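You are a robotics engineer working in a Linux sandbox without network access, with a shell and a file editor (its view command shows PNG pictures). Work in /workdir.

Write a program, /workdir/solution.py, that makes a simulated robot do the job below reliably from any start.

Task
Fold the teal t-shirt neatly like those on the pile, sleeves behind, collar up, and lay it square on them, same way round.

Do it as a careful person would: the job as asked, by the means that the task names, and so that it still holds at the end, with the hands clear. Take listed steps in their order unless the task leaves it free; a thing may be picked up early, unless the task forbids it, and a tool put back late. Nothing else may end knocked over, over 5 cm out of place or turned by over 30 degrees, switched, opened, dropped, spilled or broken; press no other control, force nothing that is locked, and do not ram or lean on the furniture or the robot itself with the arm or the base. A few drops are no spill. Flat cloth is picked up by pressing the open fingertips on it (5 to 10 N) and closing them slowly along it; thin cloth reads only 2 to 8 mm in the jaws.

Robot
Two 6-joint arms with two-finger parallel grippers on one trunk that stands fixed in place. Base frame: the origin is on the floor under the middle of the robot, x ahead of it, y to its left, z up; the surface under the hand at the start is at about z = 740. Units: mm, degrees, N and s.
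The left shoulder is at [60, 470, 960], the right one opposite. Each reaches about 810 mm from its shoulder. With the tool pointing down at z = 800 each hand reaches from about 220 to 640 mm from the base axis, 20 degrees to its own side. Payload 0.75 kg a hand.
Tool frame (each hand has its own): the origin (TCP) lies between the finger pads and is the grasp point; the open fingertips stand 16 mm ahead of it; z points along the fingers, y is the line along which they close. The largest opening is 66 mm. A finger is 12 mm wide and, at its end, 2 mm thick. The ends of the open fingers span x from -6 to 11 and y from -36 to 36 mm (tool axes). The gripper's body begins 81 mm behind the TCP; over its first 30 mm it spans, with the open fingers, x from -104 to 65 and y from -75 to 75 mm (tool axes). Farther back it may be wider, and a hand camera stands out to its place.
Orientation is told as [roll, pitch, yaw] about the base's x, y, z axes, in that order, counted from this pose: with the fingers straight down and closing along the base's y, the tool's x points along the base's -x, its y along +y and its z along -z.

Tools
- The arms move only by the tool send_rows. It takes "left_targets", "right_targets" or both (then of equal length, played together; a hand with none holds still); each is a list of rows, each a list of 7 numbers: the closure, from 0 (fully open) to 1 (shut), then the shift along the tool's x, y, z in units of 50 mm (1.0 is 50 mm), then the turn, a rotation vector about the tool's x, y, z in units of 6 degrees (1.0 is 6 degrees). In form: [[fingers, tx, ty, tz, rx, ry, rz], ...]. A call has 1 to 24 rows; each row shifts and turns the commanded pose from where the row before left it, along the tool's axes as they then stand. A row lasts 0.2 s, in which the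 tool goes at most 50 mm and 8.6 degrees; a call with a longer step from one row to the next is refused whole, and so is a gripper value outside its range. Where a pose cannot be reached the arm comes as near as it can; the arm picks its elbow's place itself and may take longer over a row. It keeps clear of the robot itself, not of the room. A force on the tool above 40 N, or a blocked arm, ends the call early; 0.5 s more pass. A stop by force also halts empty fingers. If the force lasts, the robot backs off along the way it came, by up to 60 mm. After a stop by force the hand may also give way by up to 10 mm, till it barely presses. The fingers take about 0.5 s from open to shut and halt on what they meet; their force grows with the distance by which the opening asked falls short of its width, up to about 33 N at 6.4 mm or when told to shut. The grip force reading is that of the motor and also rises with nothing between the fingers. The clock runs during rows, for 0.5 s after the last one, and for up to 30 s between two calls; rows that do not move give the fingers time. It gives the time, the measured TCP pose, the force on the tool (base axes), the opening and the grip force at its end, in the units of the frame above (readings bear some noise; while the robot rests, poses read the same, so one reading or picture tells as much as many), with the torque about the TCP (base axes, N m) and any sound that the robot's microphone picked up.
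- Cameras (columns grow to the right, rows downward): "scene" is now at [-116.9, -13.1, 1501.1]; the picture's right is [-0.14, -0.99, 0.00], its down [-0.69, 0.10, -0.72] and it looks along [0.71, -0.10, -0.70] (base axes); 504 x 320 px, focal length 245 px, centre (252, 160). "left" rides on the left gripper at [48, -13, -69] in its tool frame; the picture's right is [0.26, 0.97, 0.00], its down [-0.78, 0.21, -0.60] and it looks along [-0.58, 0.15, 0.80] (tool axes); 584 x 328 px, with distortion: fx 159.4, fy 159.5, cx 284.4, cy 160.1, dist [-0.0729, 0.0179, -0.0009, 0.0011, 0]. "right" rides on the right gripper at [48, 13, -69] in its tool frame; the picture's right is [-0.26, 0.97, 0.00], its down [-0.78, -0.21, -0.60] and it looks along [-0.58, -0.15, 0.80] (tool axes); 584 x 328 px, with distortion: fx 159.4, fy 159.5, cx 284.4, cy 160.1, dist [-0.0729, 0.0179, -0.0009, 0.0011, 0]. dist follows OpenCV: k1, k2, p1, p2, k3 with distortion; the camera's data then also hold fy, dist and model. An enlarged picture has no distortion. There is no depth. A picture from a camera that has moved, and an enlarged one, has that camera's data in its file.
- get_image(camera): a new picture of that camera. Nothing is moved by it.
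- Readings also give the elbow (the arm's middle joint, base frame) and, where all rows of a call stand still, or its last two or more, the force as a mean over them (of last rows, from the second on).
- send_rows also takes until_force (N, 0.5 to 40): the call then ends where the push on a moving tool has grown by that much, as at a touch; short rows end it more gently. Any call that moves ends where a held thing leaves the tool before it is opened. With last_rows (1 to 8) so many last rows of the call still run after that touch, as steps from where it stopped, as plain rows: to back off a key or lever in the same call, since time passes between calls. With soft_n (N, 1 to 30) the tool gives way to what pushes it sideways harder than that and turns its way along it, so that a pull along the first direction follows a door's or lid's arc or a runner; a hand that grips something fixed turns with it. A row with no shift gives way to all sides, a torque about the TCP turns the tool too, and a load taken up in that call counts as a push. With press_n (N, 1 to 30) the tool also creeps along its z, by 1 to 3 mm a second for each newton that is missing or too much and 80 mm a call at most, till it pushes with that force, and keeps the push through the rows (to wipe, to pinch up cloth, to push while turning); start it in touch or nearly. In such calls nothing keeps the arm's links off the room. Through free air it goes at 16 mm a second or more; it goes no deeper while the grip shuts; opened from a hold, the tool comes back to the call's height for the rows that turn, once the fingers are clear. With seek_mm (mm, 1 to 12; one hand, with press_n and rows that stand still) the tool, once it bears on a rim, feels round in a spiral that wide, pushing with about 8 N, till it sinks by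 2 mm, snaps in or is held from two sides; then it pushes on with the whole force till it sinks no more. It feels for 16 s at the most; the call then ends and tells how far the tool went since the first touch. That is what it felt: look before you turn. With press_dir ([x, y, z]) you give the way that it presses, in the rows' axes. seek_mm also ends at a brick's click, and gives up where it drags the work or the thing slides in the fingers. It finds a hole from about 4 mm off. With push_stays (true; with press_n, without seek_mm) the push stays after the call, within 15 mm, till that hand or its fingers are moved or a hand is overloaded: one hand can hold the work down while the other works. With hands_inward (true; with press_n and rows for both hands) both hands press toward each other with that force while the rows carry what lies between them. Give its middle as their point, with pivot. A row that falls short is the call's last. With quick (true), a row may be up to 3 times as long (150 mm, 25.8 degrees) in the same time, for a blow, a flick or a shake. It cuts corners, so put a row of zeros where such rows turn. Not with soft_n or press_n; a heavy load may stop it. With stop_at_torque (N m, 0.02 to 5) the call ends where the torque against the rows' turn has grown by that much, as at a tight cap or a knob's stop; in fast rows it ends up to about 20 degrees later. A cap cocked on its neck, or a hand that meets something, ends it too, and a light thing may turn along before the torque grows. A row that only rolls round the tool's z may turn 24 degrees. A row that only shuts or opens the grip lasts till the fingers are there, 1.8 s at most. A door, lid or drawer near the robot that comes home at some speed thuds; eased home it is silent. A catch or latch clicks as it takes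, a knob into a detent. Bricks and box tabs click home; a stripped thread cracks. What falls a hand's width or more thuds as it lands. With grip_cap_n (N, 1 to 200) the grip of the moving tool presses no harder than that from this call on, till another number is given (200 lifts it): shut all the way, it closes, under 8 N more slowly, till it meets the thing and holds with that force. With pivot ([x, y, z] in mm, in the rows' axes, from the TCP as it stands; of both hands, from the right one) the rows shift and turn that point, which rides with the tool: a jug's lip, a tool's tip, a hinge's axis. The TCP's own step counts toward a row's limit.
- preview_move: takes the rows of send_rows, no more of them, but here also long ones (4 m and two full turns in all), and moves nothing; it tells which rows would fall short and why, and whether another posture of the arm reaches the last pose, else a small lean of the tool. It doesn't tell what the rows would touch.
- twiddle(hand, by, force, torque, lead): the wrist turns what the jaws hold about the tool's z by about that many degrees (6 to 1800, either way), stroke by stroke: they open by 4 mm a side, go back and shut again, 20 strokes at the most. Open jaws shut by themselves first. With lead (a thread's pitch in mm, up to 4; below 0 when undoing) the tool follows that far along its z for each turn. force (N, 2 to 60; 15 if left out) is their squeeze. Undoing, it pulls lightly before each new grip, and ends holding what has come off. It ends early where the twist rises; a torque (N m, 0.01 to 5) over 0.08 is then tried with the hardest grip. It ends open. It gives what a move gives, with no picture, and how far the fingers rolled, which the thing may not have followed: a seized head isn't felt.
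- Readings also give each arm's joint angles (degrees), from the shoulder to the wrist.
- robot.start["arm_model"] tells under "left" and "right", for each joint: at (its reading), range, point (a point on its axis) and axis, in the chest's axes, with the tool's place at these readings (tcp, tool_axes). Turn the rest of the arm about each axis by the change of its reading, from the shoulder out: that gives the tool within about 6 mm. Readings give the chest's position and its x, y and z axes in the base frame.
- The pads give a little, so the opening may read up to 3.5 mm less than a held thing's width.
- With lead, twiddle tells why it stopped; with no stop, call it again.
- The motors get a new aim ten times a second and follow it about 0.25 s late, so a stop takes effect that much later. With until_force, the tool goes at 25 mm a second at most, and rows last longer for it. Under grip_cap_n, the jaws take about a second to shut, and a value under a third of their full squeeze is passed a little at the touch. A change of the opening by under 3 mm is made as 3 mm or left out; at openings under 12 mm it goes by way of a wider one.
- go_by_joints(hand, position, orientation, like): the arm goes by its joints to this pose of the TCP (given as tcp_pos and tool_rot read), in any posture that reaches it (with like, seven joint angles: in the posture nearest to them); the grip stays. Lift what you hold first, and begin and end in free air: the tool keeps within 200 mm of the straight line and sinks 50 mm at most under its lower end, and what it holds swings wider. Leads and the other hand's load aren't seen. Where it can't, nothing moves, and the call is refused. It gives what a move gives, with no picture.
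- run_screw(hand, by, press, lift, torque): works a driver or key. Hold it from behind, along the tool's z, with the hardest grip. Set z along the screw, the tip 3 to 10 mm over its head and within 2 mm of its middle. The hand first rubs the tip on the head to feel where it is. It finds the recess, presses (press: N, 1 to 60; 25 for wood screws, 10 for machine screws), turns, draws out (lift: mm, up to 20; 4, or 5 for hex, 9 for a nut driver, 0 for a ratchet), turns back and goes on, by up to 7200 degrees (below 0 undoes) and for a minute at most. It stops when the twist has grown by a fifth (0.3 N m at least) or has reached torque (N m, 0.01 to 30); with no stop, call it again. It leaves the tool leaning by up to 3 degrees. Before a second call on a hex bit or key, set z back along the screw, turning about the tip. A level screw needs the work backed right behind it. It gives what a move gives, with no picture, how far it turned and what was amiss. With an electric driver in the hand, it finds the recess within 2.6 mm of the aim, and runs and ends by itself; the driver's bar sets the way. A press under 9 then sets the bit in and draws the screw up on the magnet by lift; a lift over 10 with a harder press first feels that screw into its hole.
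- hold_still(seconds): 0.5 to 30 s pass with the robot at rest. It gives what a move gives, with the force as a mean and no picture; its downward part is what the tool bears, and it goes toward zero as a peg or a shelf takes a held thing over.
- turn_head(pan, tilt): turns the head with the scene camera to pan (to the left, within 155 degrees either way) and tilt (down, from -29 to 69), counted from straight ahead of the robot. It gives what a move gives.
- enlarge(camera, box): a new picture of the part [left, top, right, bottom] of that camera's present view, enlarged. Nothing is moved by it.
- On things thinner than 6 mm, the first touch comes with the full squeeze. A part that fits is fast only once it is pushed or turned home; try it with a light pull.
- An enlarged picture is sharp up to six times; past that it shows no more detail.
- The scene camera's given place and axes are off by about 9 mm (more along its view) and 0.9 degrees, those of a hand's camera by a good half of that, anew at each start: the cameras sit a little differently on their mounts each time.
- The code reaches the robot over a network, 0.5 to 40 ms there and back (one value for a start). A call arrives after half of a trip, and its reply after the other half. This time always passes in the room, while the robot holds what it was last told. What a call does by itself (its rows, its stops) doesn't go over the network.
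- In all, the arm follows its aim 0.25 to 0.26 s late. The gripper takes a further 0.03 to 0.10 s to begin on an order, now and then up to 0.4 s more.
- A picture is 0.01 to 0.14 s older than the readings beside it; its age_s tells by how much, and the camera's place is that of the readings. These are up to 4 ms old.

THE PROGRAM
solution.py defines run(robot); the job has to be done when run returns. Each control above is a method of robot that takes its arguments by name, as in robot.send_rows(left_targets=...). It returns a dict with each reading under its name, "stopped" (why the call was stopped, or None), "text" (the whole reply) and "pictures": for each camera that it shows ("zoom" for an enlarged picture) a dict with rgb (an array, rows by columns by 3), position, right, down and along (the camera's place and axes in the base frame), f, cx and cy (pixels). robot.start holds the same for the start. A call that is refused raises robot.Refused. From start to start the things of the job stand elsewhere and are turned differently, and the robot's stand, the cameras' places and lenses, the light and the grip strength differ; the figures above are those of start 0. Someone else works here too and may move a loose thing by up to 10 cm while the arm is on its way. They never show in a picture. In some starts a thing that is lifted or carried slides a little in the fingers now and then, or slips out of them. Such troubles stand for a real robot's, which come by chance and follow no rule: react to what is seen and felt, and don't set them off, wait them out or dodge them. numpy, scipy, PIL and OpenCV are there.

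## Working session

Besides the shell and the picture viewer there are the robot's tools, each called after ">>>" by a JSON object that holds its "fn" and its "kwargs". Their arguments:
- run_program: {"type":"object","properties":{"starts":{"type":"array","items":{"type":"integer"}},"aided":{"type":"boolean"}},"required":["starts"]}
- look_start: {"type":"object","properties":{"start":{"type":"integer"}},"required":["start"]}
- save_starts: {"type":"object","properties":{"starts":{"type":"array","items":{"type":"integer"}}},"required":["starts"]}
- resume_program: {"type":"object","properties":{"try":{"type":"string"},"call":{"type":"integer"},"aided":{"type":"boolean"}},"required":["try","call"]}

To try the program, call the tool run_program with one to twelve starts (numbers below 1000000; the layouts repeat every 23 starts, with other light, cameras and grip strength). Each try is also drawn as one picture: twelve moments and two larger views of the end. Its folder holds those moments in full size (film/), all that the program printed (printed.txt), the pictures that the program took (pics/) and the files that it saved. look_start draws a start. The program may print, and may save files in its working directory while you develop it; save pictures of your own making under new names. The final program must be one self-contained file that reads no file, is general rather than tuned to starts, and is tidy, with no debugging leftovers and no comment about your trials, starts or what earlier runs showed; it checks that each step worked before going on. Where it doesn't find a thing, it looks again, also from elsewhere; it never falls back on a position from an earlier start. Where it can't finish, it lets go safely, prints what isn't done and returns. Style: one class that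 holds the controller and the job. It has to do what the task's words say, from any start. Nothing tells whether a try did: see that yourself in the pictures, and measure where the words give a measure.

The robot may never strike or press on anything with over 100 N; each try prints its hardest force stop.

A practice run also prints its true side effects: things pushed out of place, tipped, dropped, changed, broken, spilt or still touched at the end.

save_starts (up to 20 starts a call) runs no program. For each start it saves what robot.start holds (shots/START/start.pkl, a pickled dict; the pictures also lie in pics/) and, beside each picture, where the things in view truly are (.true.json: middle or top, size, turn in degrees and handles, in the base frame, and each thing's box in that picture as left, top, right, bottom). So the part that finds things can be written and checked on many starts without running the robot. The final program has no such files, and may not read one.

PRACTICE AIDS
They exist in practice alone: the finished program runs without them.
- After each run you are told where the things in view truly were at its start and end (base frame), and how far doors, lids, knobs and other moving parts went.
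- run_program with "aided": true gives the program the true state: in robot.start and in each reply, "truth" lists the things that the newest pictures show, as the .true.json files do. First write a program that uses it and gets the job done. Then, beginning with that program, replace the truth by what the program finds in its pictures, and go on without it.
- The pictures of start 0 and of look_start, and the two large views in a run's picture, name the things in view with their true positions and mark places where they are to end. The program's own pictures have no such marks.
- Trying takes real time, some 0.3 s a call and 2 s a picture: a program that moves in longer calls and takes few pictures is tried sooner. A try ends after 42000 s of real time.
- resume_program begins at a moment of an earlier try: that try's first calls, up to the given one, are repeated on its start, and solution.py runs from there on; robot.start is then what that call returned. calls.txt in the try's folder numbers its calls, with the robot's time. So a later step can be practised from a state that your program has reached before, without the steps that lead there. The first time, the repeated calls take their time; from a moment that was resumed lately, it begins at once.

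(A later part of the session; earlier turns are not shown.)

```bash
cd /workdir; cat dev/src/g_job.py
```

```text
    # ---------------------------------------------------------------- shaking the shirt out

    def pairs(self, shirt, flat):
        """Places for both hands to hang the shirt by, the most promising first, each pair with its kind.

        Hung by its hem or by its sleeves a shirt falls smooth. Where neither shows, one end of the last
        hold is paired with a tip that then hung free, which leads from corner to corner.
        """
        def either_way(*places):
            return [(dict(zip(hands, places)), 'tips') for hands in (HANDS, HANDS[::-1])]

        def outermost(direction):
            return shirt.points[np.argmax(shirt.points @ direction)]

        ahead, left = self.frame(flat.azimuth)
        if flat.mean < 9 and flat.end < HEM + 18:
            hem = [flat.origin + flat.end * ahead + SIDE[h] * BODY * (left if shirt.front_up else -left) for h in HANDS]
            yield dict(zip(HANDS, hem)), 'hem'
            yield dict(zip(HANDS[::-1], hem)), 'crossed hem'
        if flat.mean < 9 and flat.end < HEM + 90:
            yield from either_way(outermost(.3 * ahead + left), outermost(.3 * ahead - left))
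        hem = [outermost([-1, SIDE[h]]) for h in HANDS]
        straight = np.abs(self.beyond(shirt, np.linspace(*hem, 12)) + 18).max() < 36
        if straight and abs(np.linalg.norm(hem[0] - hem[1]) - 2 * BODY) < 40 + 40 * shirt.front_up and len(shirt.points) > 68000:
            yield dict(zip(HANDS, hem)), 'hem'
        tips = self.tips(shirt)
        if self.ends:
            normal = self.way(self.azimuth(self.ends[1] - self.ends[0]) + 90)
            free = tips[np.argsort(-np.abs((tips[:, :2] - self.ends[0]) @ normal) - 3 * tips[:, 2])][:2, :2]
            for tip, end in itertools.product([*free, np.mean(self.ends, 0) - [150, 0]], self.ends):
                if min(np.linalg.norm(tip - self.ends, axis=1)) > 90:
                    yield from either_way(tip, end)
        tips = tips[tips[:, 2] > 8]
        if len(tips) < 2:
            tips = np.array([[*outermost(self.way(azimuth)), 0] for azimuth in range(0, 360, 15)])
        if len(shirt.points) < 50000:
            yield {h: tips[np.argmax(SIDE[h] * tips[:, 1] - .35 * tips[:, 0] + 2 * tips[:, 2].clip(0, 25)), :2] for h in HANDS}, 'tips'
        apart = np.linalg.norm(tips[:, None, :2] - tips[:, :2], axis=-1) + tips[:, 2] + tips[:, 2:]
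        yield from either_way(*tips[list(np.unravel_index(np.argmax(apart), apart.shape)), :2])

    def grasp(self, shirt, pair, kind):
        """Poses for pinching the shirt just inside a pair of places, or None."""
        places = {h: self.ground(self.inset(shirt, place, h)) for h, place in pair.items()}
        across = places['left'] - places['right']
        if across[1] < -60 or np.linalg.norm(across) < 120:
            return None
        return self.stand(places, self.azimuth(across) - 90 * (kind != 'tips'), .4)

    def pull(self, shirt, pair):
        """Pulls the one of two places that is worse to get at toward where its hand reaches well."""
        places = dict(zip(HANDS, sorted(pair.values(), key=lambda place: -place[1])))
        needy = max(HANDS, key=lambda h: np.linalg.norm(places[h] - SHOULDER[h][:2]))
        goal = np.array([400, self.lane() + (160 if needy == 'left' else -90)])
        for place in np.linspace(places[needy], goal, 12):
            hand = min(HANDS, key=lambda h: np.linalg.norm(place - SHOULDER[h][:2]))
            place = self.ground(self.inset(shirt, place, hand))
            poses = self.stand({hand: place}, 0, 0)
            if poses:
                by = goal - place[:2]
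                by *= min(1, 130 / np.linalg.norm(by))
                if self.pinch(poses):
                    self.move(*[{hand: self.pose(hand, place + [*share * by, height], poses[hand][1])}
                                for share, height in ((.2, 30), (.5, 35), (.8, 30), (1, 14))], step=30)
                    self.release()
                return

    def hang(self, poses, kind):
        """Pinches the shirt, hangs it up and stretches it. False, with the hands parked, if that fails."""
        if not self.pinch(poses):
            return False
        raised = {'x': 380, 'y': self.lane(), 'z': TABLE + 440, 'azimuth': 90, 'half': self.bar()[4] + 4}
        if self.carry({'x': 400, 'z': TABLE + 220}, raised) and self.stretch(*((210, 260) if kind == 'tips' else (130, 149))):
            return True
        return self.let_go(False)

    def lay_out(self, away):
        """Draws the hanging shirt out over the table, away from the robot or toward it. True if that went well."""
        half = self.bar()[4] - 3
        drop = float(np.interp(half, [160, 215], [395, 285]))
        y = self.lane(half)
        if away:
            first, last = 200, min(300 + drop, 60 + np.sqrt(705 ** 2 - (y - half + 470) ** 2))
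        else:
            first, last = min(700, 60 + np.sqrt(750 ** 2 - (y - half + 470) ** 2)), self.near + 32
        ahead = np.sign(last - first)
        return (self.carry({'x': first, 'y': y, 'z': TABLE + drop + 35, 'half': half})
                and self.carry({'z': TABLE + drop + 5}, {'x': last - 35 * ahead, 'z': TABLE + 30}, {'x': last, 'z': TABLE + 10, 'half': half - 6}))

    def change_hands(self):
        """Sets the held hem down crosswise and hangs the shirt up again with each hand at the other's corner."""
        y = max(-40, self.lane() - 135)
        laid = self.carry({'x': 400, 'y': 190, 'z': TABLE + 400, 'azimuth': 0, 'half': self.bar()[4] - 3},
                          {'z': TABLE + 190 - y}, {'y': y + 30, 'z': TABLE + 30}, {'y': y, 'z': TABLE + 10})
        pair = {h: self.aim[other][0][:2] for h, other in zip(HANDS, HANDS[::-1])}
        poses = self.let_go(laid) and self.grasp(self.look(), pair, 'hem')
        return poses and self.hang(poses, 'hem')

    def shake_out(self, shirt, flat):
        """Takes the shirt a step nearer to lying smooth, with its front up and its collar far."""
        for pair, kind in self.pairs(shirt, flat):
            poses = self.grasp(shirt, pair, kind)
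            if poses:
                break
        else:
            self.pull(shirt, pair)
            return
        self.log('shake', kind, pair, len(self.ends))  #DEV
        if self.hang(poses, kind) and (kind != 'crossed hem' or self.change_hands()):
            laid = self.lay_out(away=kind == 'tips')
            ends = [self.aim[h][0][:2] for h in pair]
            self.ends = ends if self.let_go(laid) else []

    def take_off(self):
        """Lifts the shirt off the pile by its collar end and sets it down on the table."""
        place = self.inset(self.look(PACKET_LEVEL - 8), self.pile[0] + 100 * self.way(self.pile[1]), 'right')
        poses = self.stand({'right': self.ground(place)}, self.pile[1], .2)
        if poses and self.pinch(poses):
            self.set_down()

    # ---------------------------------------------------------------- folding

    def crease_grasp(self, shirt, flat):
        """Poses at both ends of the cross crease; None unless the shirt lies smooth, front up and collar far."""
        if not (shirt.front_up and abs(flat.azimuth) < 20 and flat.mean < 5.5 and flat.worst < 22 and flat.end < HEM + 18):
            return None
        ahead, left = self.frame(flat.azimuth)
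        below = flat.origin + (CREASE - 30) * ahead         # clear of the sleeves
        places = {h: self.edge(shirt, below, flat.azimuth + 90 * SIDE[h]) + 30 * ahead - (self.depth() + 1) * SIDE[h] * left for h in HANDS}
        return self.stand({h: np.append(place, TABLE) for h, place in places.items()}, flat.azimuth + 90, 1)

    def fold_across(self, poses):
        """Hangs the shirt from its middle and lays it down with the hem half under and the collar to the right."""
        def short(way, height):
            return dict(zip('xy', [max(405, self.near + 155), 193] - way * self.way(80)), z=TABLE + height, azimuth=-10)

        if self.pinch(poses):
            self.let_go(self.carry({'z': TABLE + 120}, {'x': 420, 'y': 50, 'z': TABLE + 290, 'azimuth': 70})
                        and self.stretch(138, 160)
                        and self.carry({**short(305, 275), 'half': self.bar()[4] - 3})
                        and self.carry(short(305, 215), short(215, 172), short(45, 40), short(0, 12), step=35))

    def side_grasp(self, shirt, halved):
        """Poses at both ends of the left fold line; None unless the shirt lies neatly halved with its collar to the right."""
        if not (shirt.front_up and abs(halved.azimuth + 98) < 22 and halved.mean < 4.5 and halved.worst < 22 and abs(halved.end - HALVED) < 20):
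            return None
        ahead, left = self.frame(halved.azimuth)
        line = halved.origin + FOLD * left
        places = {'left': self.edge(shirt, line, halved.azimuth + 180) + (self.depth() - 1) * ahead,
                  'right': line + (COLLAR - 26 - self.depth()) * ahead}
        return self.stand({h: np.append(place, TABLE) for h, place in places.items()}, halved.azimuth, 1.5)

    def fold_onto_pile(self, poses, halved):
        """Hangs the halved shirt from its left fold line and lays it on the pile with both sides under. True if it did.

        It is looked at before the hands let go, and lifted and laid anew if it lies badly.
        """
        left, right = (poses[h][0][:2] for h in HANDS)
        shift = np.array([((left + right) / 2 - halved.origin) @ self.way(halved.azimuth) - (COLLAR + halved.end) / 2 + 14, 0])

        half = np.linalg.norm(left - right) / 2 + 10

        def sweep(stops, step):
            middle, azimuth = self.pile
            line = np.arange(-113., 251.)
            track = {h: middle + (shift + np.c_[np.full(len(line), tuck - SIDE[h] * half), line]) @ self.frame(azimuth) for h in HANDS}
            first, last = (max(2, np.sum(np.linalg.norm(track[h] - SHOULDER[h][:2], axis=1) > reach)) - 1 for h, reach in zip(HANDS, (792, 742)))
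            ends = min(line[first], -80), -60, 120, max(line[-last], 180)
            return self.carry(*[dict(zip('xy', middle + (shift + [tuck * skew, np.interp(across, (-113, -60, 120, 250), ends)]) @ self.frame(azimuth)),
                                     z=TABLE + PILE_HEIGHT + height, azimuth=azimuth + 180, half=half) for across, height, skew in stops],
                              step=step, steady=(-22, 35), slope=slope)

        if not self.pinch(poses, 8, 62):
            return False
        held = self.carry({'x': 420, 'z': TABLE + 150}, {'x': 420, 'y': 100, 'z': TABLE + 375, 'azimuth': 90})
        self.aim = {h: (np.append(self.measured(h)[0][:2], place[2]), axes) for h, (place, axes) in self.aim.items()}
        held = held and self.carry({'half': half}, step=15)
        self.truth = self.robot.enlarge(camera='scene', box=[170, 70, 300, 200]).get('truth', []); self.log('hanging', np.linalg.norm(left - right) / 2, self.true('teal'))  #DEV
        self.find_pile()
        for approach, (tuck, slope) in zip(([], *[LIFT] * 9), ((0, 0), (14, 0), (8, -8), (8, 0))):
            self.log('test', f'{tuck}/{slope}', shift)  #DEV
            held = held and sweep([*approach, (250, 295, 1)], 46) and all(sweep(stops, 30) for stops in LAY)
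            if not held:
                break
            packet = self.packet()
            overhang = self.overhang(packet)
            self.log('inhold', overhang, self.wrinkles(packet, 25) * 1000)  #DEV
        return self.let_go(held)

    def fold(self):
        """Works the shirt from however it lies until it is laid on the pile, looking before each step."""
        for _ in range(STEPS):
            shirt = self.look()
            if self.beyond(shirt, self.pile[0]) < 50:
                self.take_off()
                continue
            halved, flat = self.fit(shirt, HALVED), self.fit(shirt, HEM)
            if poses := self.side_grasp(shirt, halved):
                if not self.fetch_pile(shirt) and self.fold_onto_pile(poses, halved):
                    return
            elif poses := self.crease_grasp(shirt, flat):
                self.fold_across(poses)
            else:
                self.find_pile()
                self.shake_out(shirt, flat)
        raise RuntimeError('the t-shirt could not be folded')

    # ---------------------------------------------------------------- the job

    def job(self):
        """Folds the shirt, again if it comes out badly, and puts the pile back. Returns what is left wrong."""
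        self.park()
        self.calibrate()
        self.find_pile()
        for _ in range(ATTEMPTS):
            self.fold()
            packet = self.packet()
            faults = self.faults(packet)
            if not faults:
                break
        self.inspect()  #DEV
        offset, turn = self.frame(packet.azimuth) @ (self.pile[0] - packet.middle), self.pile[1] - packet.azimuth

        def follow_pile():
            seen = self.packet()
            self.pile = seen.middle + offset @ self.frame(seen.azimuth), seen.azimuth + turn

        back = self.return_pile(follow_pile)
        return [f'the t-shirt is on the pile, but {fault}' for fault in faults] + ['the pile is not back in its place'] * (not back)

    def run(self):
        try:
            undone = self.job()
        except (RuntimeError, self.robot.Refused) as trouble:
            undone = [str(trouble)]
            with suppress(RuntimeError, self.robot.Refused):
                self.set_down()
                if self.home:
                    self.return_pile(self.find_pile, self.look())
        for what in undone:
            print('Not done:', what)
```

```bash
cd /workdir; cat dev/src/b_move.py dev/src/d_pile.py
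```

```text
    # ---------------------------------------------------------------- moving

    def measured(self, hand):
        axes = Rotation.from_euler('xyz', self.reply[hand + '_tool_rot'], degrees=True).as_matrix() @ DOWN
        return np.array(self.reply[hand + '_tcp_pos']) + TIP * axes[:, 2], axes

    def move(self, *legs, step=48., rows=1, opening=None, gently=False, **options):
        """Goes through the legs, each a dict of hand: pose. False if the robot stopped early or fell well short."""
        hands = [h for h in HANDS if any(h in leg for leg in legs)]
        at = {h: (self.aim[h][0] - TIP * self.aim[h][1][:, 2], self.aim[h][1]) for h in hands}
        table = {h: [] for h in hands}
        for leg in legs:
            self.aim.update(leg)
            shift = {h: self.aim[h][0] - TIP * self.aim[h][1][:, 2] - at[h][0] for h in hands}
            turn = {h: Rotation.from_matrix(at[h][1].T @ self.aim[h][1]).as_rotvec() for h in hands}
            count = int(np.ceil(max(rows, *(np.linalg.norm(v) / step for v in shift.values()),
                                    *(np.degrees(np.linalg.norm(v)) / 8.4 / max(1, step / 50) for v in turn.values()))))
            for h, _ in itertools.product(hands, range(count)):
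                place, axes = at[h]
                table[h].append(np.r_[axes.T @ shift[h] / 50, np.degrees(turn[h]) / 6] / count)
                at[h] = place + shift[h] / count, axes @ Rotation.from_rotvec(turn[h] / count).as_matrix()
        for h in hands:
            before, self.opening[h] = self.opening[h], self.opening[h] if opening is None else opening
            openings = np.linspace(before if gently else self.opening[h], self.opening[h], len(table[h]) + 1)[1:]
            table[h] = np.c_[1 - openings / JAWS, table[h]].tolist()
        shortfalls = []
        for first in range(0, len(table[hands[0]]), 24):
            self.reply = self.robot.send_rows(**{h + '_targets': table[h][first:first + 24] for h in hands}, **options)
            shortfalls += map(float, re.findall(r'short by ([\d.]+) mm', self.reply['text']))
            if self.reply['stopped'] or 'out of reach' in self.reply['text']: self.log('STOP', (self.reply['stopped'] or '')[:110], [l[:150] for l in self.reply['text'].split('\n') if 'out of reach' in l])  #DEV
            failed = self.reply['stopped'] or max(shortfalls, default=0) > 12
            if failed:
                break
        if failed or shortfalls:
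            self.aim.update({h: self.measured(h) for h in hands})
        return not failed

    def shifted(self, hands, by):
        return {h: (self.aim[h][0] + by, self.aim[h][1]) for h in hands}

    def park(self, hands=HANDS):
        """Lifts the hands and takes them out of the camera's way."""
        raised = {h: self.pose(h, np.maximum(self.aim[h][0], [-np.inf, -np.inf, TABLE + 150]), self.aim[h][1]) for h in hands}
        self.move(raised, {h: (PARK[h], DOWN) for h in hands})
        for h in hands:
            with suppress(self.robot.Refused):
                self.reply = self.robot.go_by_joints(hand=h, position=(PARK[h] + [0, 0, TIP]).tolist(), orientation=[0, 0, 0])
                self.aim[h] = PARK[h], DOWN

    def touch_down(self, goals, opening, force):
        """Sets the fingertips down at the goals, hand: (place, axes), and presses."""
        poses = {h: self.pose(h, *goal) for h, goal in goals.items()}
        self.move({h: self.pose(h, place + [0, 0, 130], axes) for h, (place, axes) in poses.items()},
                  {h: (place + [0, 0, 40], axes) for h, (place, axes) in poses.items()}, opening=opening)
        lag = {h: np.clip(self.aim[h][0] - self.measured(h)[0], -12, 12) * [1, 1, 0] for h in goals}
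        self.move({h: (place + lag[h] + [0, 0, 7 + 14 * np.linalg.norm(axes[:2, 2])], axes) for h, (place, axes) in poses.items()}, rows=3)
        self.say('near')  #DEV
        for _ in range(6):
            heights = {h: self.measured(h)[0][2] for h in goals}
            self.move(self.shifted(goals, [0, 0, -2.5]), rows=3, press_n=force)
            for h in goals:
                place, axes = self.aim[h]
                self.aim[h] = place + axes[:, 2] * (self.measured(h)[0][2] - 2 - place[2]) / axes[2, 2], axes
            if all(heights[h] - self.measured(h)[0][2] < 4 for h in goals):
                break
        self.say('pressed')  #DEV

    # ---------------------------------------------------------------- the pile

    def find_pile(self):
        """Looks where the pile lies. A view in which it is partly hidden doesn't count."""
        view, pile = self.search('the pile', lambda view: (self.colourfulness(view) > .35) & ~self.teal(view) & (view.max(-1) > .2),
                                 TABLE + PILE_HEIGHT - 9)
        tint = view / (view.sum(-1, keepdims=True) + 1e-3)
        alike = np.linalg.norm(tint - np.median(tint[pile], 0), axis=-1) < .12
        top = self.blob(alike & pile)
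        middle, azimuth, size = self.rectangle(self.points(top))
        printed = self.points(top & ~alike)
        if len(printed) and (printed.mean(0) - middle) @ self.way(azimuth) > 0:
            azimuth = self.wrap(azimuth + 180)
        if self.pile is None or np.abs(size + 9 - PILE_SIZE).max() < 16:
            self.pile = middle + 5 * self.way(azimuth), azimuth
        self.log('pile', self.pile[0], self.pile[1], size, self.true('red'), self.true('blue'))  #DEV

    def on_pile(self, places):
        """Places as lengths along and across the pile, from its middle."""
        return (places - self.pile[0]) @ self.frame(self.pile[1]).T

    def ground(self, place):
        """The place with the height of what the shirt lies on there."""
        return np.append(place, TABLE + PILE_HEIGHT * np.all(np.abs(self.on_pile(place)) < PILE_SIZE / 2 + 15))

    def lane(self, half=145.):
        """The y at which a shirt that is held twice this wide stays clear of the pile."""
        return max(60., self.pile[0][1] + np.abs(self.frame(self.pile[1])[:, 1]) @ PILE_SIZE / 2 + 32 + max(half, 145))

    def can_push(self, contacts, headings, shirt):
        """Whether the right hand has reach and room at each place, and at the one behind it where it would come down."""
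        places = np.array([contacts, contacts - STAND_OFF * self.way(headings).T])
        reach = np.linalg.norm(places - SHOULDER['right'][:2], axis=-1)
        room = places[..., 0] - 50 * np.cos(np.radians(headings)).clip(0) > NEAREST + 10
        free = shirt is None or self.beyond(shirt, places.reshape(-1, 2)).reshape(2, -1) > 45
        return room & free & (reach < 640) & (reach > 190) & self.holds(self.table, places)

    def plan_push(self, cost, shirt, for_good):
        """The arc, pushed from one of the pile's sides, that lowers the cost most: contacts, headings, and the pile after it.

        Unless the pile is moved for good, the arc must be one that can be pushed the other way too.
        """
        middle, azimuth = self.pile
        best = cost(middle[None], np.array([azimuth]))[0] - 4, None
        for quarter, drift, bend in itertools.product(range(4), np.linspace(-.15, .15, 7), np.linspace(-.24, .24, 25)):
            depth, half = PILE_SIZE[::-1] / 2 if quarter % 2 else PILE_SIZE / 2
            turning, drifting = -PILE_GYRATION ** 2 * np.radians(bend), -depth * drift
            if abs(turning + drifting) > half - 45:
                continue
            turns = azimuth + bend * np.arange(10., 280., 5.)
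            headings = turns + 90 * quarter
            ahead, left = self.way(headings).T, self.way(headings + 90).T
            middles = middle + np.cumsum(ahead + drift * left, 0) * 5 + 5 * (ahead[0] + drift * left[0])
            contacts = middles - (depth + 7) * ahead + np.clip(turning + drifting, 60 - half, half - 60) * left
            opposite = middles + (depth + 7) * ahead + np.clip(turning - drifting, 60 - half, half - 60) * left
            pushing, starting = self.can_push(contacts, headings, shirt)
            allowed = np.logical_and.accumulate(pushing) & starting[0] & (for_good | self.can_push(opposite, headings + 180, None).all(0))
            costs = np.where(allowed, cost(middles, turns) + 20 * abs(drift) + 20 * abs(bend) + 6 * (quarter == 2), np.inf)
            last = int(np.argmin(costs))
            if costs[last] < best[0]:
                best = costs[last], (contacts[:last + 1], headings[:last + 1], (middles[last], turns[last]))
        return best[1]

    def push(self, contacts, headings):
        """Slides the right hand's spread fingertips lightly along the table against the pile's side."""
        hand, halfway = 'right', len(contacts) // 2
        off = self.wrap(headings[halfway] - self.azimuth(contacts[halfway] - SHOULDER[hand][:2]))
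        tools = [self.tool(heading, 22) if abs(off) <= 90 else self.tool(heading + 180, -26) for heading in headings]
        self.touch_down({hand: ([*(contacts[0] - STAND_OFF * self.way(headings[0])), TABLE], tools[0])}, JAWS, 2)
        stops = list(zip(contacts + 5 * self.way(headings).T, tools))[::-4][::-1]
        for stage in [stops[first:first + 3] for first in range(0, len(stops), 3)] + [stops[-1:]]:
            level = self.aim[hand][0][2] = self.measured(hand)[0][2]
            lag = np.clip(self.aim[hand][0] - self.measured(hand)[0], -15, 15)
            self.move(*[{hand: self.pose(hand, [*place, level] + lag, axes)} for place, axes in stage], step=15, press_n=1)
            self.say('pushing')  #DEV
        self.say('pushed')  #DEV
        self.move({hand: self.pose(hand, self.aim[hand][0] + [*(-35 * self.way(headings[-1])), 15], tools[-1])})
        self.park([hand])

    def move_pile(self, cost, enough, find, shirt, for_good):
        """Pushes the pile, keeping off the shirt, until it lies well enough; returns the number of pushes."""
        for pushes in range(6):
            plan = None if enough(*self.pile) else self.plan_push(cost, shirt, for_good)
            if plan is None:
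                return pushes
            self.home = self.home or self.pile
            contacts, headings, self.pile = plan
            self.log('push', contacts[0], contacts[-1], headings[0], headings[-1], *self.pile)  #DEV
            self.push(contacts, headings)
            find()
        return 6

    def out_of_reach(self, middles, azimuths):
        """By how much a pile lies too far off for folding a shirt onto it with both hands."""
        def at(along, across):
            return middles + along * self.way(azimuths).T + across * self.way(azimuths + 90).T

        return np.max([np.linalg.norm(at(-90, -113) - SHOULDER['left'][:2], axis=-1) - 790,
                       np.linalg.norm(at(72, 78) - SHOULDER['right'][:2], axis=-1) - 705,
                       self.near - at(-90, 78)[..., 0], 3 * (np.abs(self.wrap(azimuths + 25)) - 35)], 0)

    def displacement(self, middles, azimuths):
        middle, azimuth = self.home or self.pile
        return np.hypot(np.linalg.norm(middles - middle, axis=-1), 1.6 * self.wrap(azimuths - azimuth))

    def fetch_pile(self, shirt):
        """Pushes the pile up beside the shirt, where both hands reach all of it. True if it was pushed."""
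        rim = np.array([(along, across) for along in (-1, -.5, 0, .5, 1) for across in (-1, 1)]) * PILE_SIZE / 2

        def cost(middles, azimuths):
            rims = middles + rim[:, :1, None] * self.way(azimuths).T + rim[:, 1:, None] * self.way(azimuths + 90).T
            room = self.beyond(shirt, rims.reshape(-1, 2)).reshape(len(rim), -1).min(0)
            return (np.maximum(0, self.out_of_reach(middles, azimuths) + 20) + 2 * np.maximum(0, 20 - room)
                    + .1 * self.displacement(middles, azimuths))

        self.find_pile()
        pushes = self.move_pile(cost, lambda *pile: self.out_of_reach(*pile) < -4, self.find_pile, shirt, for_good=False)
        if self.out_of_reach(*self.pile) > 25:
            raise RuntimeError('the pile cannot be brought within reach of both hands')
        return pushes > 0

    def return_pile(self, find, shirt=None):
        """Pushes the pile back to where it lay. True if it is there."""
        self.move_pile(self.displacement, lambda *pile: self.displacement(*pile) < 24, find, shirt, for_good=True)
        return self.displacement(*self.pile) < 42
```

```bash
cd /workdir; cat dev/src/c_see.py dev/src/e_shirt.py
```

```text
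    # ---------------------------------------------------------------- seeing

    def camera(self, picture, mount=None):
        """The 3 x 4 matrix of a picture, corrected for how the camera sits on its mount."""
        mount = self.mount if mount is None else mount
        axes = np.array([picture[k] for k in ('right', 'down', 'along')], float)
        place = np.array(picture['position']) + mount[3:] @ axes
        axes = Rotation.from_rotvec(np.radians(mount[:3])).as_matrix() @ axes
        lens = np.array([[picture['f'], 0, picture['cx'] - .5], [0, picture['f'], picture['cy'] - .5], [0, 0, 1]])
        return lens @ np.c_[axes, -axes @ place]

    def pixels(self, picture, points, mount=None):
        matrix = self.camera(picture, mount)
        seen = np.asarray(points, float) @ matrix[:, :3].T + matrix[:, 3]
        return seen[..., :2] / seen[..., 2:]

    def turn_head(self, pan, tilt):
        if (pan, tilt) != self.head:
            self.head, self.reply = (pan, tilt), self.robot.turn_head(pan=pan, tilt=tilt)
        self.overview = self.robot.get_image(camera='scene')['pictures']['scene']

    def photograph(self, low, high, z=TABLE):
        """An enlarged picture of the level rectangle between two corners."""
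        spots = self.pixels(self.overview, [(x, y, z) for x in (low[0], high[0]) for y in (low[1], high[1])])
        size = self.overview['rgb'].shape[1::-1]
        box = [*np.clip(spots.min(0), 0, size), *np.clip(spots.max(0) + 1, 0, size)]
        reply = self.robot.enlarge(camera='scene', box=[int(v) for v in box])
        self.truth = reply.get('truth', [])  #DEV
        return reply['pictures']['zoom']

    def from_above(self, picture, z):
        """The picture laid onto the plane at height z, with the table's white as 1."""
        plane = np.array([[0, 1, MAP_ORIGIN[0]], [1, 0, MAP_ORIGIN[1]], [0, 0, z], [0, 0, 1]])
        view = cv2.warpPerspective(picture['rgb'], self.camera(picture) @ plane, MAP_SHAPE[::-1],
                                   flags=cv2.INTER_LINEAR | cv2.WARP_INVERSE_MAP)
        return (cv2.GaussianBlur(view, (0, 0), 1) / self.white).astype(np.float32)

    @staticmethod
    def disc(radius):
        return cv2.getStructuringElement(cv2.MORPH_ELLIPSE, (2 * radius + 1,) * 2)

    def blob(self, mask):
        """The largest patch of a mask, with its holes filled."""
        mask = cv2.morphologyEx(mask.astype(np.uint8), cv2.MORPH_OPEN, self.disc(2))
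        mask = cv2.morphologyEx(mask, cv2.MORPH_CLOSE, self.disc(3))
        outlines = cv2.findContours(mask, cv2.RETR_EXTERNAL, cv2.CHAIN_APPROX_NONE)[0]
        return cv2.drawContours(np.zeros_like(mask), sorted(outlines, key=cv2.contourArea)[-1:], -1, 1, -1) > 0

    @staticmethod
    def points(mask):
        return np.argwhere(mask) + MAP_ORIGIN

    @staticmethod
    def holds(mask, points):
        """Whether the mask is set at each of the points."""
        index = np.clip(np.round(np.asarray(points) - MAP_ORIGIN).astype(int), 0, np.subtract(MAP_SHAPE, 1))
        return mask[index[..., 0], index[..., 1]]

    @staticmethod
    def teal(view):
        red, green, blue = np.moveaxis(view, -1, 0)
        return (red < .8 * green) & (blue > .92 * green) & (blue < 1.4 * green + .02) & (green > .025)

    @staticmethod
    def colourfulness(view):
        return 1 - view.min(-1) / (view.max(-1) + 1e-3)

    def survey_table(self):
        """Takes the table's colour and outline; returns where it is bare."""
        self.white = np.ones(3)
        view = self.from_above(self.overview, TABLE)
        self.white = np.median(view[160:620, 170:1070].reshape(-1, 3), 0)
        view = cv2.GaussianBlur(view / self.white, (0, 0), 3)
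        bare = (self.colourfulness(view) < .1) & (view[..., 1] > .55)
        bare[:int(NEAREST - MAP_ORIGIN[0]) - 10] = False
        bare = cv2.morphologyEx(bare.astype(np.uint8), cv2.MORPH_OPEN, self.disc(15)) > 0
        left, top, width, height = cv2.boundingRect(self.blob(bare).astype(np.uint8))
        self.near = max(NEAREST, top + MAP_ORIGIN[0] + 8)
        self.table = np.zeros(MAP_SHAPE, bool)
        self.table[top * (self.near > NEAREST + 15):top + height, left:left + width] = True
        self.log('table', top + MAP_ORIGIN[0], top + height + MAP_ORIGIN[0], left + MAP_ORIGIN[1], left + width + MAP_ORIGIN[1], self.white)  #DEV
        return bare & self.table

    def sight_fingertip(self, hand):
        """Where the near corner of the shut fingertips is and where a picture shows it, if it does."""
        place, axes = self.measured(hand)
        corner = place + 11 * axes[:, 0]
        picture = self.photograph(corner[:2] - 70, corner[:2] + 70, corner[2])
        expected, beside, ahead = self.pixels(picture, [corner, corner + axes[:, 1], corner + axes[:, 2]])
        scale = np.linalg.norm(beside - expected)
        image = cv2.GaussianBlur(picture['rgb'], (0, 0), 1) / self.white
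        dark = (image[..., 1] < .68 * np.percentile(image[..., 1], 75)) & (self.colourfulness(image) < .25)
        finger = np.argwhere(self.blob(dark))[:, ::-1]
        finger = finger[np.linalg.norm(finger - expected, axis=1) < 64 * scale]
        if len(finger) < 200:
            return None
        lead = finger @ (ahead - expected) / np.linalg.norm(ahead - expected)
        seen = finger[lead > lead.max() - 3].mean(0)
        return (picture, corner, seen, scale) if np.linalg.norm(seen - expected) < 48 * scale else None

    def calibrate(self):
        """Finds how the head camera sits on its mount from the sight of the fingertips over bare table."""
        self.turn_head(*HEAD_POSES[0])
        room = cv2.distanceTransform(self.survey_table().astype(np.uint8), cv2.DIST_L2, 5)
        eye, z = np.array(self.overview['position']), TABLE + 95
        spots = {h: [] for h in HANDS}
        for h, wish in itertools.product(HANDS, ((520, 400), (540, 260), (500, 110))):
            grid = np.array([(x, SIDE[h] * y) for x in range(460, 600, 20) for y in range(110, 500, 20)], float)
            backdrop = eye[:2] + (grid - eye[:2]) * (eye[2] - TABLE) / (eye[2] - z)
            cost = (np.linalg.norm(grid * [1, SIDE[h]] - wish, axis=1) + 20 * np.maximum(0, 50 - self.holds(room, backdrop))
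                    + 3 * np.maximum(0, np.linalg.norm(grid - SHOULDER[h][:2], axis=1) - 580))
            spots[h].append([*grid[np.argmin(cost)], z])
        sights = []
        for pair in zip(*spots.values()):
            self.move({h: self.pose(h, spot, self.tool(self.azimuth(spot - eye), 3)) for h, spot in zip(HANDS, pair)}, opening=0)
            sights += filter(None, map(self.sight_fingertip, HANDS))

        def misfit(mount):
            errors = [(self.pixels(picture, place, mount) - seen) / scale / 3 for picture, place, seen, scale in sights]
            return np.concatenate([*errors, mount[:3] / .7, mount[3:] / 6])

        self.mount = least_squares(misfit, np.zeros(6), loss='soft_l1').x
        self.log('mount', self.mount, 'res', misfit(self.mount)[:-6] * 3)  #DEV
        self.park()

    def search(self, name, colours, z):
        """A close view from above of the thing with these colours, and its mask. The head tries several angles."""
        for head in HEAD_POSES:
            self.turn_head(*head)
            points = self.points(self.blob(colours(self.from_above(self.overview, z)) & self.table))
            if len(points) > 8000:
                picture = self.photograph(points.min(0) - 35, points.max(0) + 35, z)
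                self.picture = picture  #DEV
                view = self.from_above(picture, z)
                mask = self.blob(colours(view) & self.table)
                if mask.sum() > 8000:
                    return view, mask
        raise RuntimeError(f'{name} is not to be seen')

    def rectangle(self, points):
        """Middle, azimuth of the longer side, and (length, width) of the rectangle around points."""
        middle, size, azimuth = cv2.minAreaRect(points.astype(np.float32))
        return np.array(middle), azimuth + 90 * (size[1] > size[0]), np.array(sorted(size)[::-1])

    # ---------------------------------------------------------------- seeing the shirt

    def look(self, z=TABLE + 4):
        """The shirt from above: its points, the distance from its outline, and the points of its print."""
        view, mask = self.search('the teal t-shirt', self.teal, z)
        points = self.points(mask)
        inside = cv2.distanceTransform(mask.astype(np.uint8), cv2.DIST_L2, 5)
        outside = cv2.distanceTransform((~mask).astype(np.uint8), cv2.DIST_L2, 5)
        printed = (view[..., 0] > 1.9 * np.median(view[..., 0][mask])) & (view[..., 0] > .75 * view[..., 1]) & (inside > 6)
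        shirt = SimpleNamespace(view=view, mask=mask, points=points, distance=outside - inside, print_mask=printed,
                                printed=self.points(printed), front_up=printed.sum() > 2500)
        self.shots += 1; import pickle; pickle.dump((self.picture, self.mount, self.white, self.true('teal'), z), open(f'look{self.shots:02d}.pkl', 'wb'))  #DEV
        self.log('look', self.shots, 'area', len(points), 'print', len(shirt.printed), self.true('teal'))  #DEV
        return shirt

    @staticmethod
    def beyond(shirt, places):
        """How far outside the shirt's outline each place is; negative inside."""
        return map_coordinates(shirt.distance, (np.atleast_2d(places) - MAP_ORIGIN).T, order=1, mode='nearest')

    def edge(self, shirt, start, azimuth):
        """Where a line from a place on the shirt leaves it."""
        line = start + np.arange(500)[:, None] * self.way(azimuth)
        return line[np.argmax(self.beyond(shirt, line) > 0)]

    def fit(self, shirt, end):
        """Lays the outline of a smooth shirt, whose lower edge lies about at end, over the seen one."""
        across = np.linspace(-135, 135, 11)
        top = np.c_[np.interp(np.abs(.9 * across), *SHOULDER_LINE), .9 * across]

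        def gaps(pose):
            sides = [(along, side) for side in (BODY, -BODY) for along in np.arange(end + 15, max(end + 30, -75), 30)]
            marks = np.vstack([top, np.c_[np.full(11, pose[3]), across], sides])
            found = self.beyond(shirt, pose[:2] + marks @ self.frame(pose[2]))
            if end > HEM:       # the hem may show beyond the shoulders
                found[:11] -= found[:11].clip(top[:, 0] - COLLAR, 0)
            return found

        def misfit(pose):
            astray = (shirt.printed.mean(0) - pose[:2]) / 1.5 if len(shirt.printed) > 300 else np.zeros(2)
            return np.r_[gaps(pose), astray, (pose[3] - end) / 10]

        guesses = [[*(shirt.points.mean(0) - (COLLAR + end) / 2 * self.way(azimuth)), azimuth, end] for azimuth in range(-180, 180, 30)]
        best = min((least_squares(misfit, guess, loss='soft_l1', f_scale=6, x_scale=[1, 1, .3, 1], max_nfev=25) for guess in guesses),
                   key=lambda result: result.cost).x
        errors = np.abs(gaps(best))
        self.log('fit', best, 'mean', errors.mean(), *[np.round(v).astype(int).tolist() for v in np.split(gaps(best), [11, 22])])  #DEV
        return SimpleNamespace(origin=best[:2], azimuth=self.wrap(best[2]), end=best[3], worst=errors.max(), mean=errors.mean())

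    def tips(self, shirt):
        """The corners and flaps that stick out of the shirt: rows of x, y and how far they do."""
        radius = min(55, -.75 * shirt.distance.min())
        proud = (cv2.distanceTransform((shirt.distance > -radius).astype(np.uint8), cv2.DIST_L2, 5) - radius) * shirt.mask
        count, labels = cv2.connectedComponents((proud > 4).astype(np.uint8))
        patches = [labels == label for label in range(1, count)]
        return np.array([[*np.average(self.points(patch), 0, proud[patch] ** 2), proud[patch].max()] for patch in patches]).reshape(-1, 3)

    def depth(self):
        """How far from an edge to pinch; it varies after a miss."""
        return 17 + self.misses % 3 * 5

    def inset(self, shirt, place, hand):
        """The nearest place deep enough inside the outline to pinch, within the hand's reach if that is close."""
        deep = self.points(shirt.distance <= max(-self.depth(), shirt.distance.min() + 3))
        deep = deep[deep[:, 0] >= min(self.near + 6, deep[:, 0].max())]
        far = np.linalg.norm(deep - SHOULDER[hand][:2], axis=1) > 698
        return deep[np.argmin(np.linalg.norm(deep - place, axis=1) + 35 * far)]

    def packet(self):
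        """The shirt on the pile, with the middle and azimuth of the rectangle around it."""
        packet = self.look(PACKET_LEVEL)
        packet.middle, azimuth, _ = self.rectangle(packet.points)
        packet.azimuth = self.pile[1] + self.wrap(azimuth - self.pile[1], 90)
        self.log('packet', packet.middle, packet.azimuth, self.true('red'), self.true('blue'))  #DEV
        return packet

    def overhang(self, packet):
        """How far the packet's edges lie from the pile's. Rows: near and right, far and left."""
        placed = self.on_pile(packet.points)
        return np.array([placed.min(0) + PILE_SIZE / 2, placed.max(0) - PILE_SIZE / 2])

    def wrinkles(self, packet, left=np.inf):
        """How unevenly the plain cloth is shaded, up to a line that far left of the pile's middle."""
        shade = np.log(cv2.GaussianBlur(packet.view[..., 2], (0, 0), 2) + 1e-3)
        plain = (packet.distance < -16) & (cv2.dilate(packet.print_mask.astype(np.uint8), self.disc(14)) == 0)
        uneven = np.abs(shade - cv2.GaussianBlur(shade, (0, 0), 6))[plain][self.on_pile(self.points(plain))[:, 1] < left]
        return uneven.sum() / max(1, len(uneven))

    def faults(self, packet):
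        """What is wrong with the shirt as it lies on the pile."""
        points, printed = ((places - packet.middle) @ self.frame(packet.azimuth).T for places in (packet.points, packet.printed))
        size = np.ptp(points, axis=0)
        sides = [[self.edge(packet, packet.middle + step * self.way(packet.azimuth + turn + 90), packet.azimuth + turn)
                  for step in range(-70, 71, 10)] for turn in (90, 180, 270)]
        sticking_out = max(size[turn % 180 // 90] / 2 - np.median((side - packet.middle) @ self.way(packet.azimuth + turn))
                           for turn, side in zip((90, 180, 270), sides))
        checks = {'its size is not that of the pile': np.abs(size - PILE_SIZE).max() > 23,
                  'its edges are off those of the pile': np.abs(self.overhang(packet)).max() > 22,
                  'it is not square': len(points) < .83 * size.prod() or abs(packet.azimuth - self.pile[1]) > 9,
                  'a part sticks out': sticking_out > 15,
                  'it is wrinkled': self.wrinkles(packet) > .0225,
                  'its front is not in the middle on top': len(printed) < 2800 or np.abs(printed.mean(0) - [-25, 0]).max() > 21}
        self.log('faults', size, 'edges', self.overhang(packet), 'fill', 100 * len(points) / size.prod(), 'out', sticking_out, 'wr', self.wrinkles(packet) * 1000, 'print', len(printed), printed.sum(0) / max(1, len(printed)), [k for k, v in checks.items() if v])  #DEV
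        return [fault for fault, found in checks.items() if found]
```

```bash
cd /workdir; cat dev/src/f_hold.py; diff -r dev/src dev/src_033
```

```text
    # ---------------------------------------------------------------- holding cloth

    def stances(self, hand, place, ridge=0., weight=0.):
        """The tool axes with which a hand can pinch at a place, each with a cost for leaning and missing the ridge."""
        outward = self.azimuth(place - SHOULDER[hand])
        found = []
        for off, lean in itertools.product(np.arange(-90, 90, 7.5), range(0, 43, 3)):
            axes = self.tool(outward + self.wrap(ridge + off - outward, 180), lean)
            if self.strain(hand, place - [0, 0, 8], axes[:, 2]) <= -2:
                found.append((lean ** 2 / 30 + weight * abs(off), axes))
        return found

    def stand(self, places, ridge, weight):
        """The best poses for pinching at places, hand: (x, y, z), that keep the grippers apart; or None."""
        choices = itertools.product(*(self.stances(h, place, ridge, weight) for h, place in places.items()))
        for choice in sorted(choices, key=lambda choice: sum(cost for cost, _ in choice)):
            poses = {h: (place, axes) for (h, place), (_, axes) in zip(places.items(), choice)}
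            if len(poses) == 1 or self.gap(poses) > 22:
                return poses
        return None

    def holding(self):
        return [h for h in HANDS if self.opening[h] == 0 and self.reply[h + '_grip_width'] > 1.1]

    def pinch(self, poses, force=6, opening=46, draw=9):
        """Presses the open fingertips on the cloth and shuts them. False, with the hands parked, if they miss it.

        A leaning hand tends to skid as it shuts, so it is drawn back a little.
        """
        self.log('pinch', *[np.r_[p[:2], self.azimuth(a[:, 1]) - 90, np.degrees(np.arccos(min(1, -a[2, 2])))] for p, a in poses.values()])  #DEV
        self.touch_down(poses, opening, force)
        if opening > 46:
            self.move(self.shifted(poses, [0, 0, 0]), rows=7, opening=14, gently=True, press_n=force)
        shut = {h: (self.aim[h][0] + [*(-draw * axes[:2, 2]), -1], self.aim[h][1]) for h, (_, axes) in poses.items()}
        for _ in range(3):
            if self.move(shut, opening=0, press_n=force):
                break
        self.say('pinched')  #DEV
        self.move(self.shifted(poses, [0, 0, 4]), rows=3)
        self.say('eased')  #DEV
        self.yaw = {h: self.azimuth(axes[:, 1]) - 90 - self.bar()[3] for h, (_, axes) in poses.items()}
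        if len(self.holding()) == len(poses):
            return True
        self.misses += 1
        self.release()
        return False

    def release(self):
        for _ in range(3):
            if self.move(self.shifted(HANDS, [0, 0, 2]), rows=3, opening=28):
                break
        self.move({h: self.pose(h, place - 50 * axes[:, 2] + [0, 0, 25], axes) for h, (place, axes) in self.aim.items()})
        self.park()
        self.ends = []

    def bar(self):
        """The line between the hands: x, y, z of its middle, its azimuth and half its length."""
        left, right = (self.aim[h][0] for h in HANDS)
        return np.array([*(left + right) / 2, self.azimuth(left - right), np.linalg.norm((left - right)[:2]) / 2])

    def carry(self, *stops, step=46., steady=None, slope=0, **options):
        """Takes the bar through stops, each a dict of what changes. True if both hands still hold."""
        sag = {h: np.clip(self.aim[h][0][2] - self.measured(h)[0][2], 0, 30) for h in HANDS}
        now, legs = self.bar() - [0, 0, np.mean(list(sag.values())), 0, 0], []
        for stop in stops:
            change = np.array([stop.get(name, value) for name, value in zip(('x', 'y', 'z', 'azimuth', 'half'), now)]) - now
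            change[3] = self.wrap(change[3])
            way = np.linalg.norm(change[:3]) + abs(np.radians(change[3])) * now[4] + abs(change[4])
            count = int(np.ceil(max(way / step, abs(change[3]) / 7, 1)))
            for x, y, z, azimuth, half in now + np.outer(np.arange(1, count + 1) / count, change):
                for lean in range(0, 46, 3):
                    poses = {h: self.pose(h, [*([x, y] + SIDE[h] * half * self.way(azimuth)), z + sag[h] + SIDE[h] * slope / 2 * np.clip((z - TABLE - PILE_HEIGHT - 22) / 100, 0, 1)],
                                          self.tilt(azimuth, -SIDE[h] * lean) @ self.tool(azimuth + self.yaw[h])) for h in HANDS}
                    if self.gap(poses) > 26:
                        break
                if steady:
                    poses = self.steady_poses({h: poses[h][0] for h in HANDS}, azimuth, *steady)
                legs.append(poses)
            now = now + change
        done = self.move(*legs, step=49.5, **options)
        self.say('carried')  #DEV
        return done and len(self.holding()) == 2

    def steady_poses(self, places, azimuth, along, across):
        a, b = (v.reshape(-1, 1) for v in np.meshgrid(np.arange(-70, 71, 4), np.arange(-68, 69, 4)))
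        options = []
        for h in HANDS:
            axes = self.tilt(azimuth + 90, b) @ self.tilt(azimuth, a) @ self.tool(azimuth + self.yaw[h])
            low = places[h][2] + (axes[:, 2] @ GRIPPER.T).min(1)
            cost = ((1 if h == 'left' else .3) * (a[:, 0] - along * (h == 'left')) ** 2 + (.15 if h == 'left' else .5) * (b[:, 0] - across) ** 2
                    + 500 * self.strain(h, places[h], axes[..., 2]).clip(0) + 200 * (TABLE + 70 - low).clip(0))
            options.append([(cost[i], axes[i]) for i in np.argsort(cost)[:1 if h == 'left' else 900]])
        for (_, left), (_, right) in itertools.product(*options):
            poses = {'left': (places['left'], left), 'right': (places['right'], right)}
            if self.gap(poses) > 24:
                break
        return poses

    def stretch(self, least, most):
        """Draws the hands apart until the cloth between them is taut, which it hardly is below least."""
        for attempt in range(4):
            before, azimuth = dict(self.aim), self.bar()[3]
            self.carry({'half': most}, step=15, until_force=7 + 2.5 * attempt)
            outward = np.append(self.way(azimuth), 0)
            gains = [(self.aim[h][0] - before[h][0]) @ outward for h in HANDS]
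            self.aim = {h: (before[h][0] + gain * outward, self.aim[h][1]) for h, gain in zip(HANDS, gains)}
            self.log('taut', self.bar()[4])  #DEV
            if len(self.holding()) < 2 or self.bar()[4] > least or attempt > 1 and gains[0] - gains[1] < 12:
                break
        return len(self.holding()) == 2

    def set_down(self):
        """Lays down whatever is still held, drawing it out along the table, and lets go."""
        holding = self.holding()
        if len(holding) == 2:
            self.carry({'z': TABLE + 400}, {'x': 280, 'y': self.lane(), 'azimuth': 90}, {'x': 520, 'z': TABLE + 14})
        elif holding:
            hand, other = holding[0], HANDS[holding[0] == 'left']
            place, axes = self.aim[hand][0], self.tool(self.azimuth(self.aim[hand][1][:, 1]) - 90)
            self.move(self.shifted([other], [0, 90 * SIDE[other], 60]), opening=28)
            self.park([other])
            path = np.vstack([np.linspace(place, [*place[:2], TABLE + 480], 7)[1:],
                              np.linspace([*place[:2], TABLE + 480], [320, 170, TABLE + 480], 7)[1:],
                              np.linspace([320, 170, TABLE + 440], [520, self.lane() - 60, TABLE + 30], 12)])
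            self.move(*[{hand: self.pose(hand, place, axes)} for place in path])
        self.release()

    def let_go(self, laid):
        """Lets go where the hands are if the shirt was laid, else sets it down first."""
        if laid:
            self.release()
        else:
            self.set_down()
        return laid

diff -r dev/src/a_head.py dev/src_033/a_head.py
47,49c47,48
< LAY = (((215, 205, 1), (120, 140, 1)), ((20, 145, 1),), ((-113, 190, 1), (-113, 140, .3)),
<        ((-60, 124, -1.5), (15, 56, -.8), (32, 42, -.3), (76, 22, .2)))
< LIFT = ((45, 150, 0), (75, 300, 0))
---
> LAY = (((215, 205), (120, 140)), ((20, 145),), ((-113, 190), (-113, 140)), ((-60, 124), (15, 56), (32, 42), (76, 22)))
> LIFT = ((45, 150), (75, 300))
52c51
< STEPS, ATTEMPTS = 7, 1  #DEV
---
> STEPS, ATTEMPTS = 9, 1  #DEV
87,94d85
< 
<     def inspect(self):  #DEV
<         import pickle; middle, azimuth = self.pile; shots = []  #DEV
<         for along in (-108, 108):  #DEV
<             eye = np.r_[middle + along * self.way(azimuth) - 15 * self.way(azimuth + 90), 1040]; place, axes = eye - [0, 0, 85], self.tool(azimuth, -12)  #DEV
<             for _ in range(3): axes = self.pose('right', place, self.tool(azimuth, -12))[1]; place = eye - axes @ [48, 13, -85]  #DEV
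<             self.move({'right': (place, axes)}); shots.append(self.robot.enlarge(camera='right', box=[130, 0, 440, 260])['pictures']['zoom'])  #DEV
<         pickle.dump((shots, self.pile), open('top.pkl', 'wb')); self.park(['right'])  #DEV
diff -r dev/src/d_pile.py dev/src_033/d_pile.py
117c117
<         pushes = self.move_pile(cost, lambda *pile: self.out_of_reach(*pile) < -4, self.find_pile, shirt, for_good=False)
---
>         pushes = self.move_pile(cost, lambda *pile: self.out_of_reach(*pile) < 0, self.find_pile, shirt, for_good=False)
diff -r dev/src/f_hold.py dev/src_033/f_hold.py
61c61
<     def carry(self, *stops, step=46., steady=None, slope=0, **options):
---
>     def carry(self, *stops, step=46., steady=None, **options):
72c72
<                     poses = {h: self.pose(h, [*([x, y] + SIDE[h] * half * self.way(azimuth)), z + sag[h] + SIDE[h] * slope / 2 * np.clip((z - TABLE - PILE_HEIGHT - 22) / 100, 0, 1)],
---
>                     poses = {h: self.pose(h, [*([x, y] + SIDE[h] * half * self.way(azimuth)), z + sag[h]],
103c103
<             self.carry({'half': most}, step=15, until_force=7 + 2.5 * attempt)
---
>             self.carry({'half': most}, step=15, until_force=7)
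108c108
<             if len(self.holding()) < 2 or self.bar()[4] > least or attempt > 1 and gains[0] - gains[1] < 12:
---
>             if len(self.holding()) < 2 or self.bar()[4] > least or attempt and gains[0] - gains[1] < 12:
diff -r dev/src/g_job.py dev/src_033/g_job.py
24c24
<         if straight and abs(np.linalg.norm(hem[0] - hem[1]) - 2 * BODY) < 40 + 40 * shirt.front_up and len(shirt.points) > 68000:
---
>         if straight and abs(np.linalg.norm(hem[0] - hem[1]) - 2 * BODY) < 40 and len(shirt.points) > 68000:
72c72
<         if self.carry({'x': 400, 'z': TABLE + 220}, raised) and self.stretch(*((210, 260) if kind == 'tips' else (130, 149))):
---
>         if self.carry({'x': 400, 'z': TABLE + 220}, raised) and self.stretch(*((210, 260) if kind == 'tips' else (130, 156))):
87c87
<                 and self.carry({'z': TABLE + drop + 5}, {'x': last - 35 * ahead, 'z': TABLE + 30}, {'x': last, 'z': TABLE + 10, 'half': half - 6}))
---
>                 and self.carry({'z': TABLE + drop + 5}, {'x': last - 35 * ahead, 'z': TABLE + 30}, {'x': last, 'z': TABLE + 10}))
160,161d159
<         half = np.linalg.norm(left - right) / 2 + 10
< 
164,170c162,164
<             line = np.arange(-113., 251.)
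<             track = {h: middle + (shift + np.c_[np.full(len(line), tuck - SIDE[h] * half), line]) @ self.frame(azimuth) for h in HANDS}
<             first, last = (max(2, np.sum(np.linalg.norm(track[h] - SHOULDER[h][:2], axis=1) > reach)) - 1 for h, reach in zip(HANDS, (792, 742)))
<             ends = min(line[first], -80), -60, 120, max(line[-last], 180)
<             return self.carry(*[dict(zip('xy', middle + (shift + [tuck * skew, np.interp(across, (-113, -60, 120, 250), ends)]) @ self.frame(azimuth)),
<                                      z=TABLE + PILE_HEIGHT + height, azimuth=azimuth + 180, half=half) for across, height, skew in stops],
<                               step=step, steady=(-22, 35), slope=slope)
---
>             return self.carry(*[dict(zip('xy', middle + (shift + [0, across]) @ self.frame(azimuth)),
>                                      z=TABLE + PILE_HEIGHT + height, azimuth=azimuth + 180) for across, height in stops],
>                               step=step, steady=(-22, 35))
176c170
<         held = held and self.carry({'half': half}, step=15)
---
>         held = held and self.carry({'half': np.linalg.norm(left - right) / 2 + 10}, step=15)
179,181c173,175
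<         for approach, (tuck, slope) in zip(([], *[LIFT] * 9), ((0, 0), (14, 0), (8, -8), (8, 0))):
<             self.log('test', f'{tuck}/{slope}', shift)  #DEV
<             held = held and sweep([*approach, (250, 295, 1)], 46) and all(sweep(stops, 30) for stops in LAY)
---
>         for approach in ([], LIFT, LIFT):
>             self.log('test', 'lay', shift)  #DEV
>             held = held and sweep([*approach, (250, 295)], 46) and all(sweep(stops, 30) for stops in LAY)
186a181,183
>             if np.abs(overhang).max() < 17 and self.wrinkles(packet, 25) < .026:
>                 break
>             shift -= .8 * np.clip(overhang.mean(0), -20, 20)
220d216
<         self.inspect()  #DEV
```

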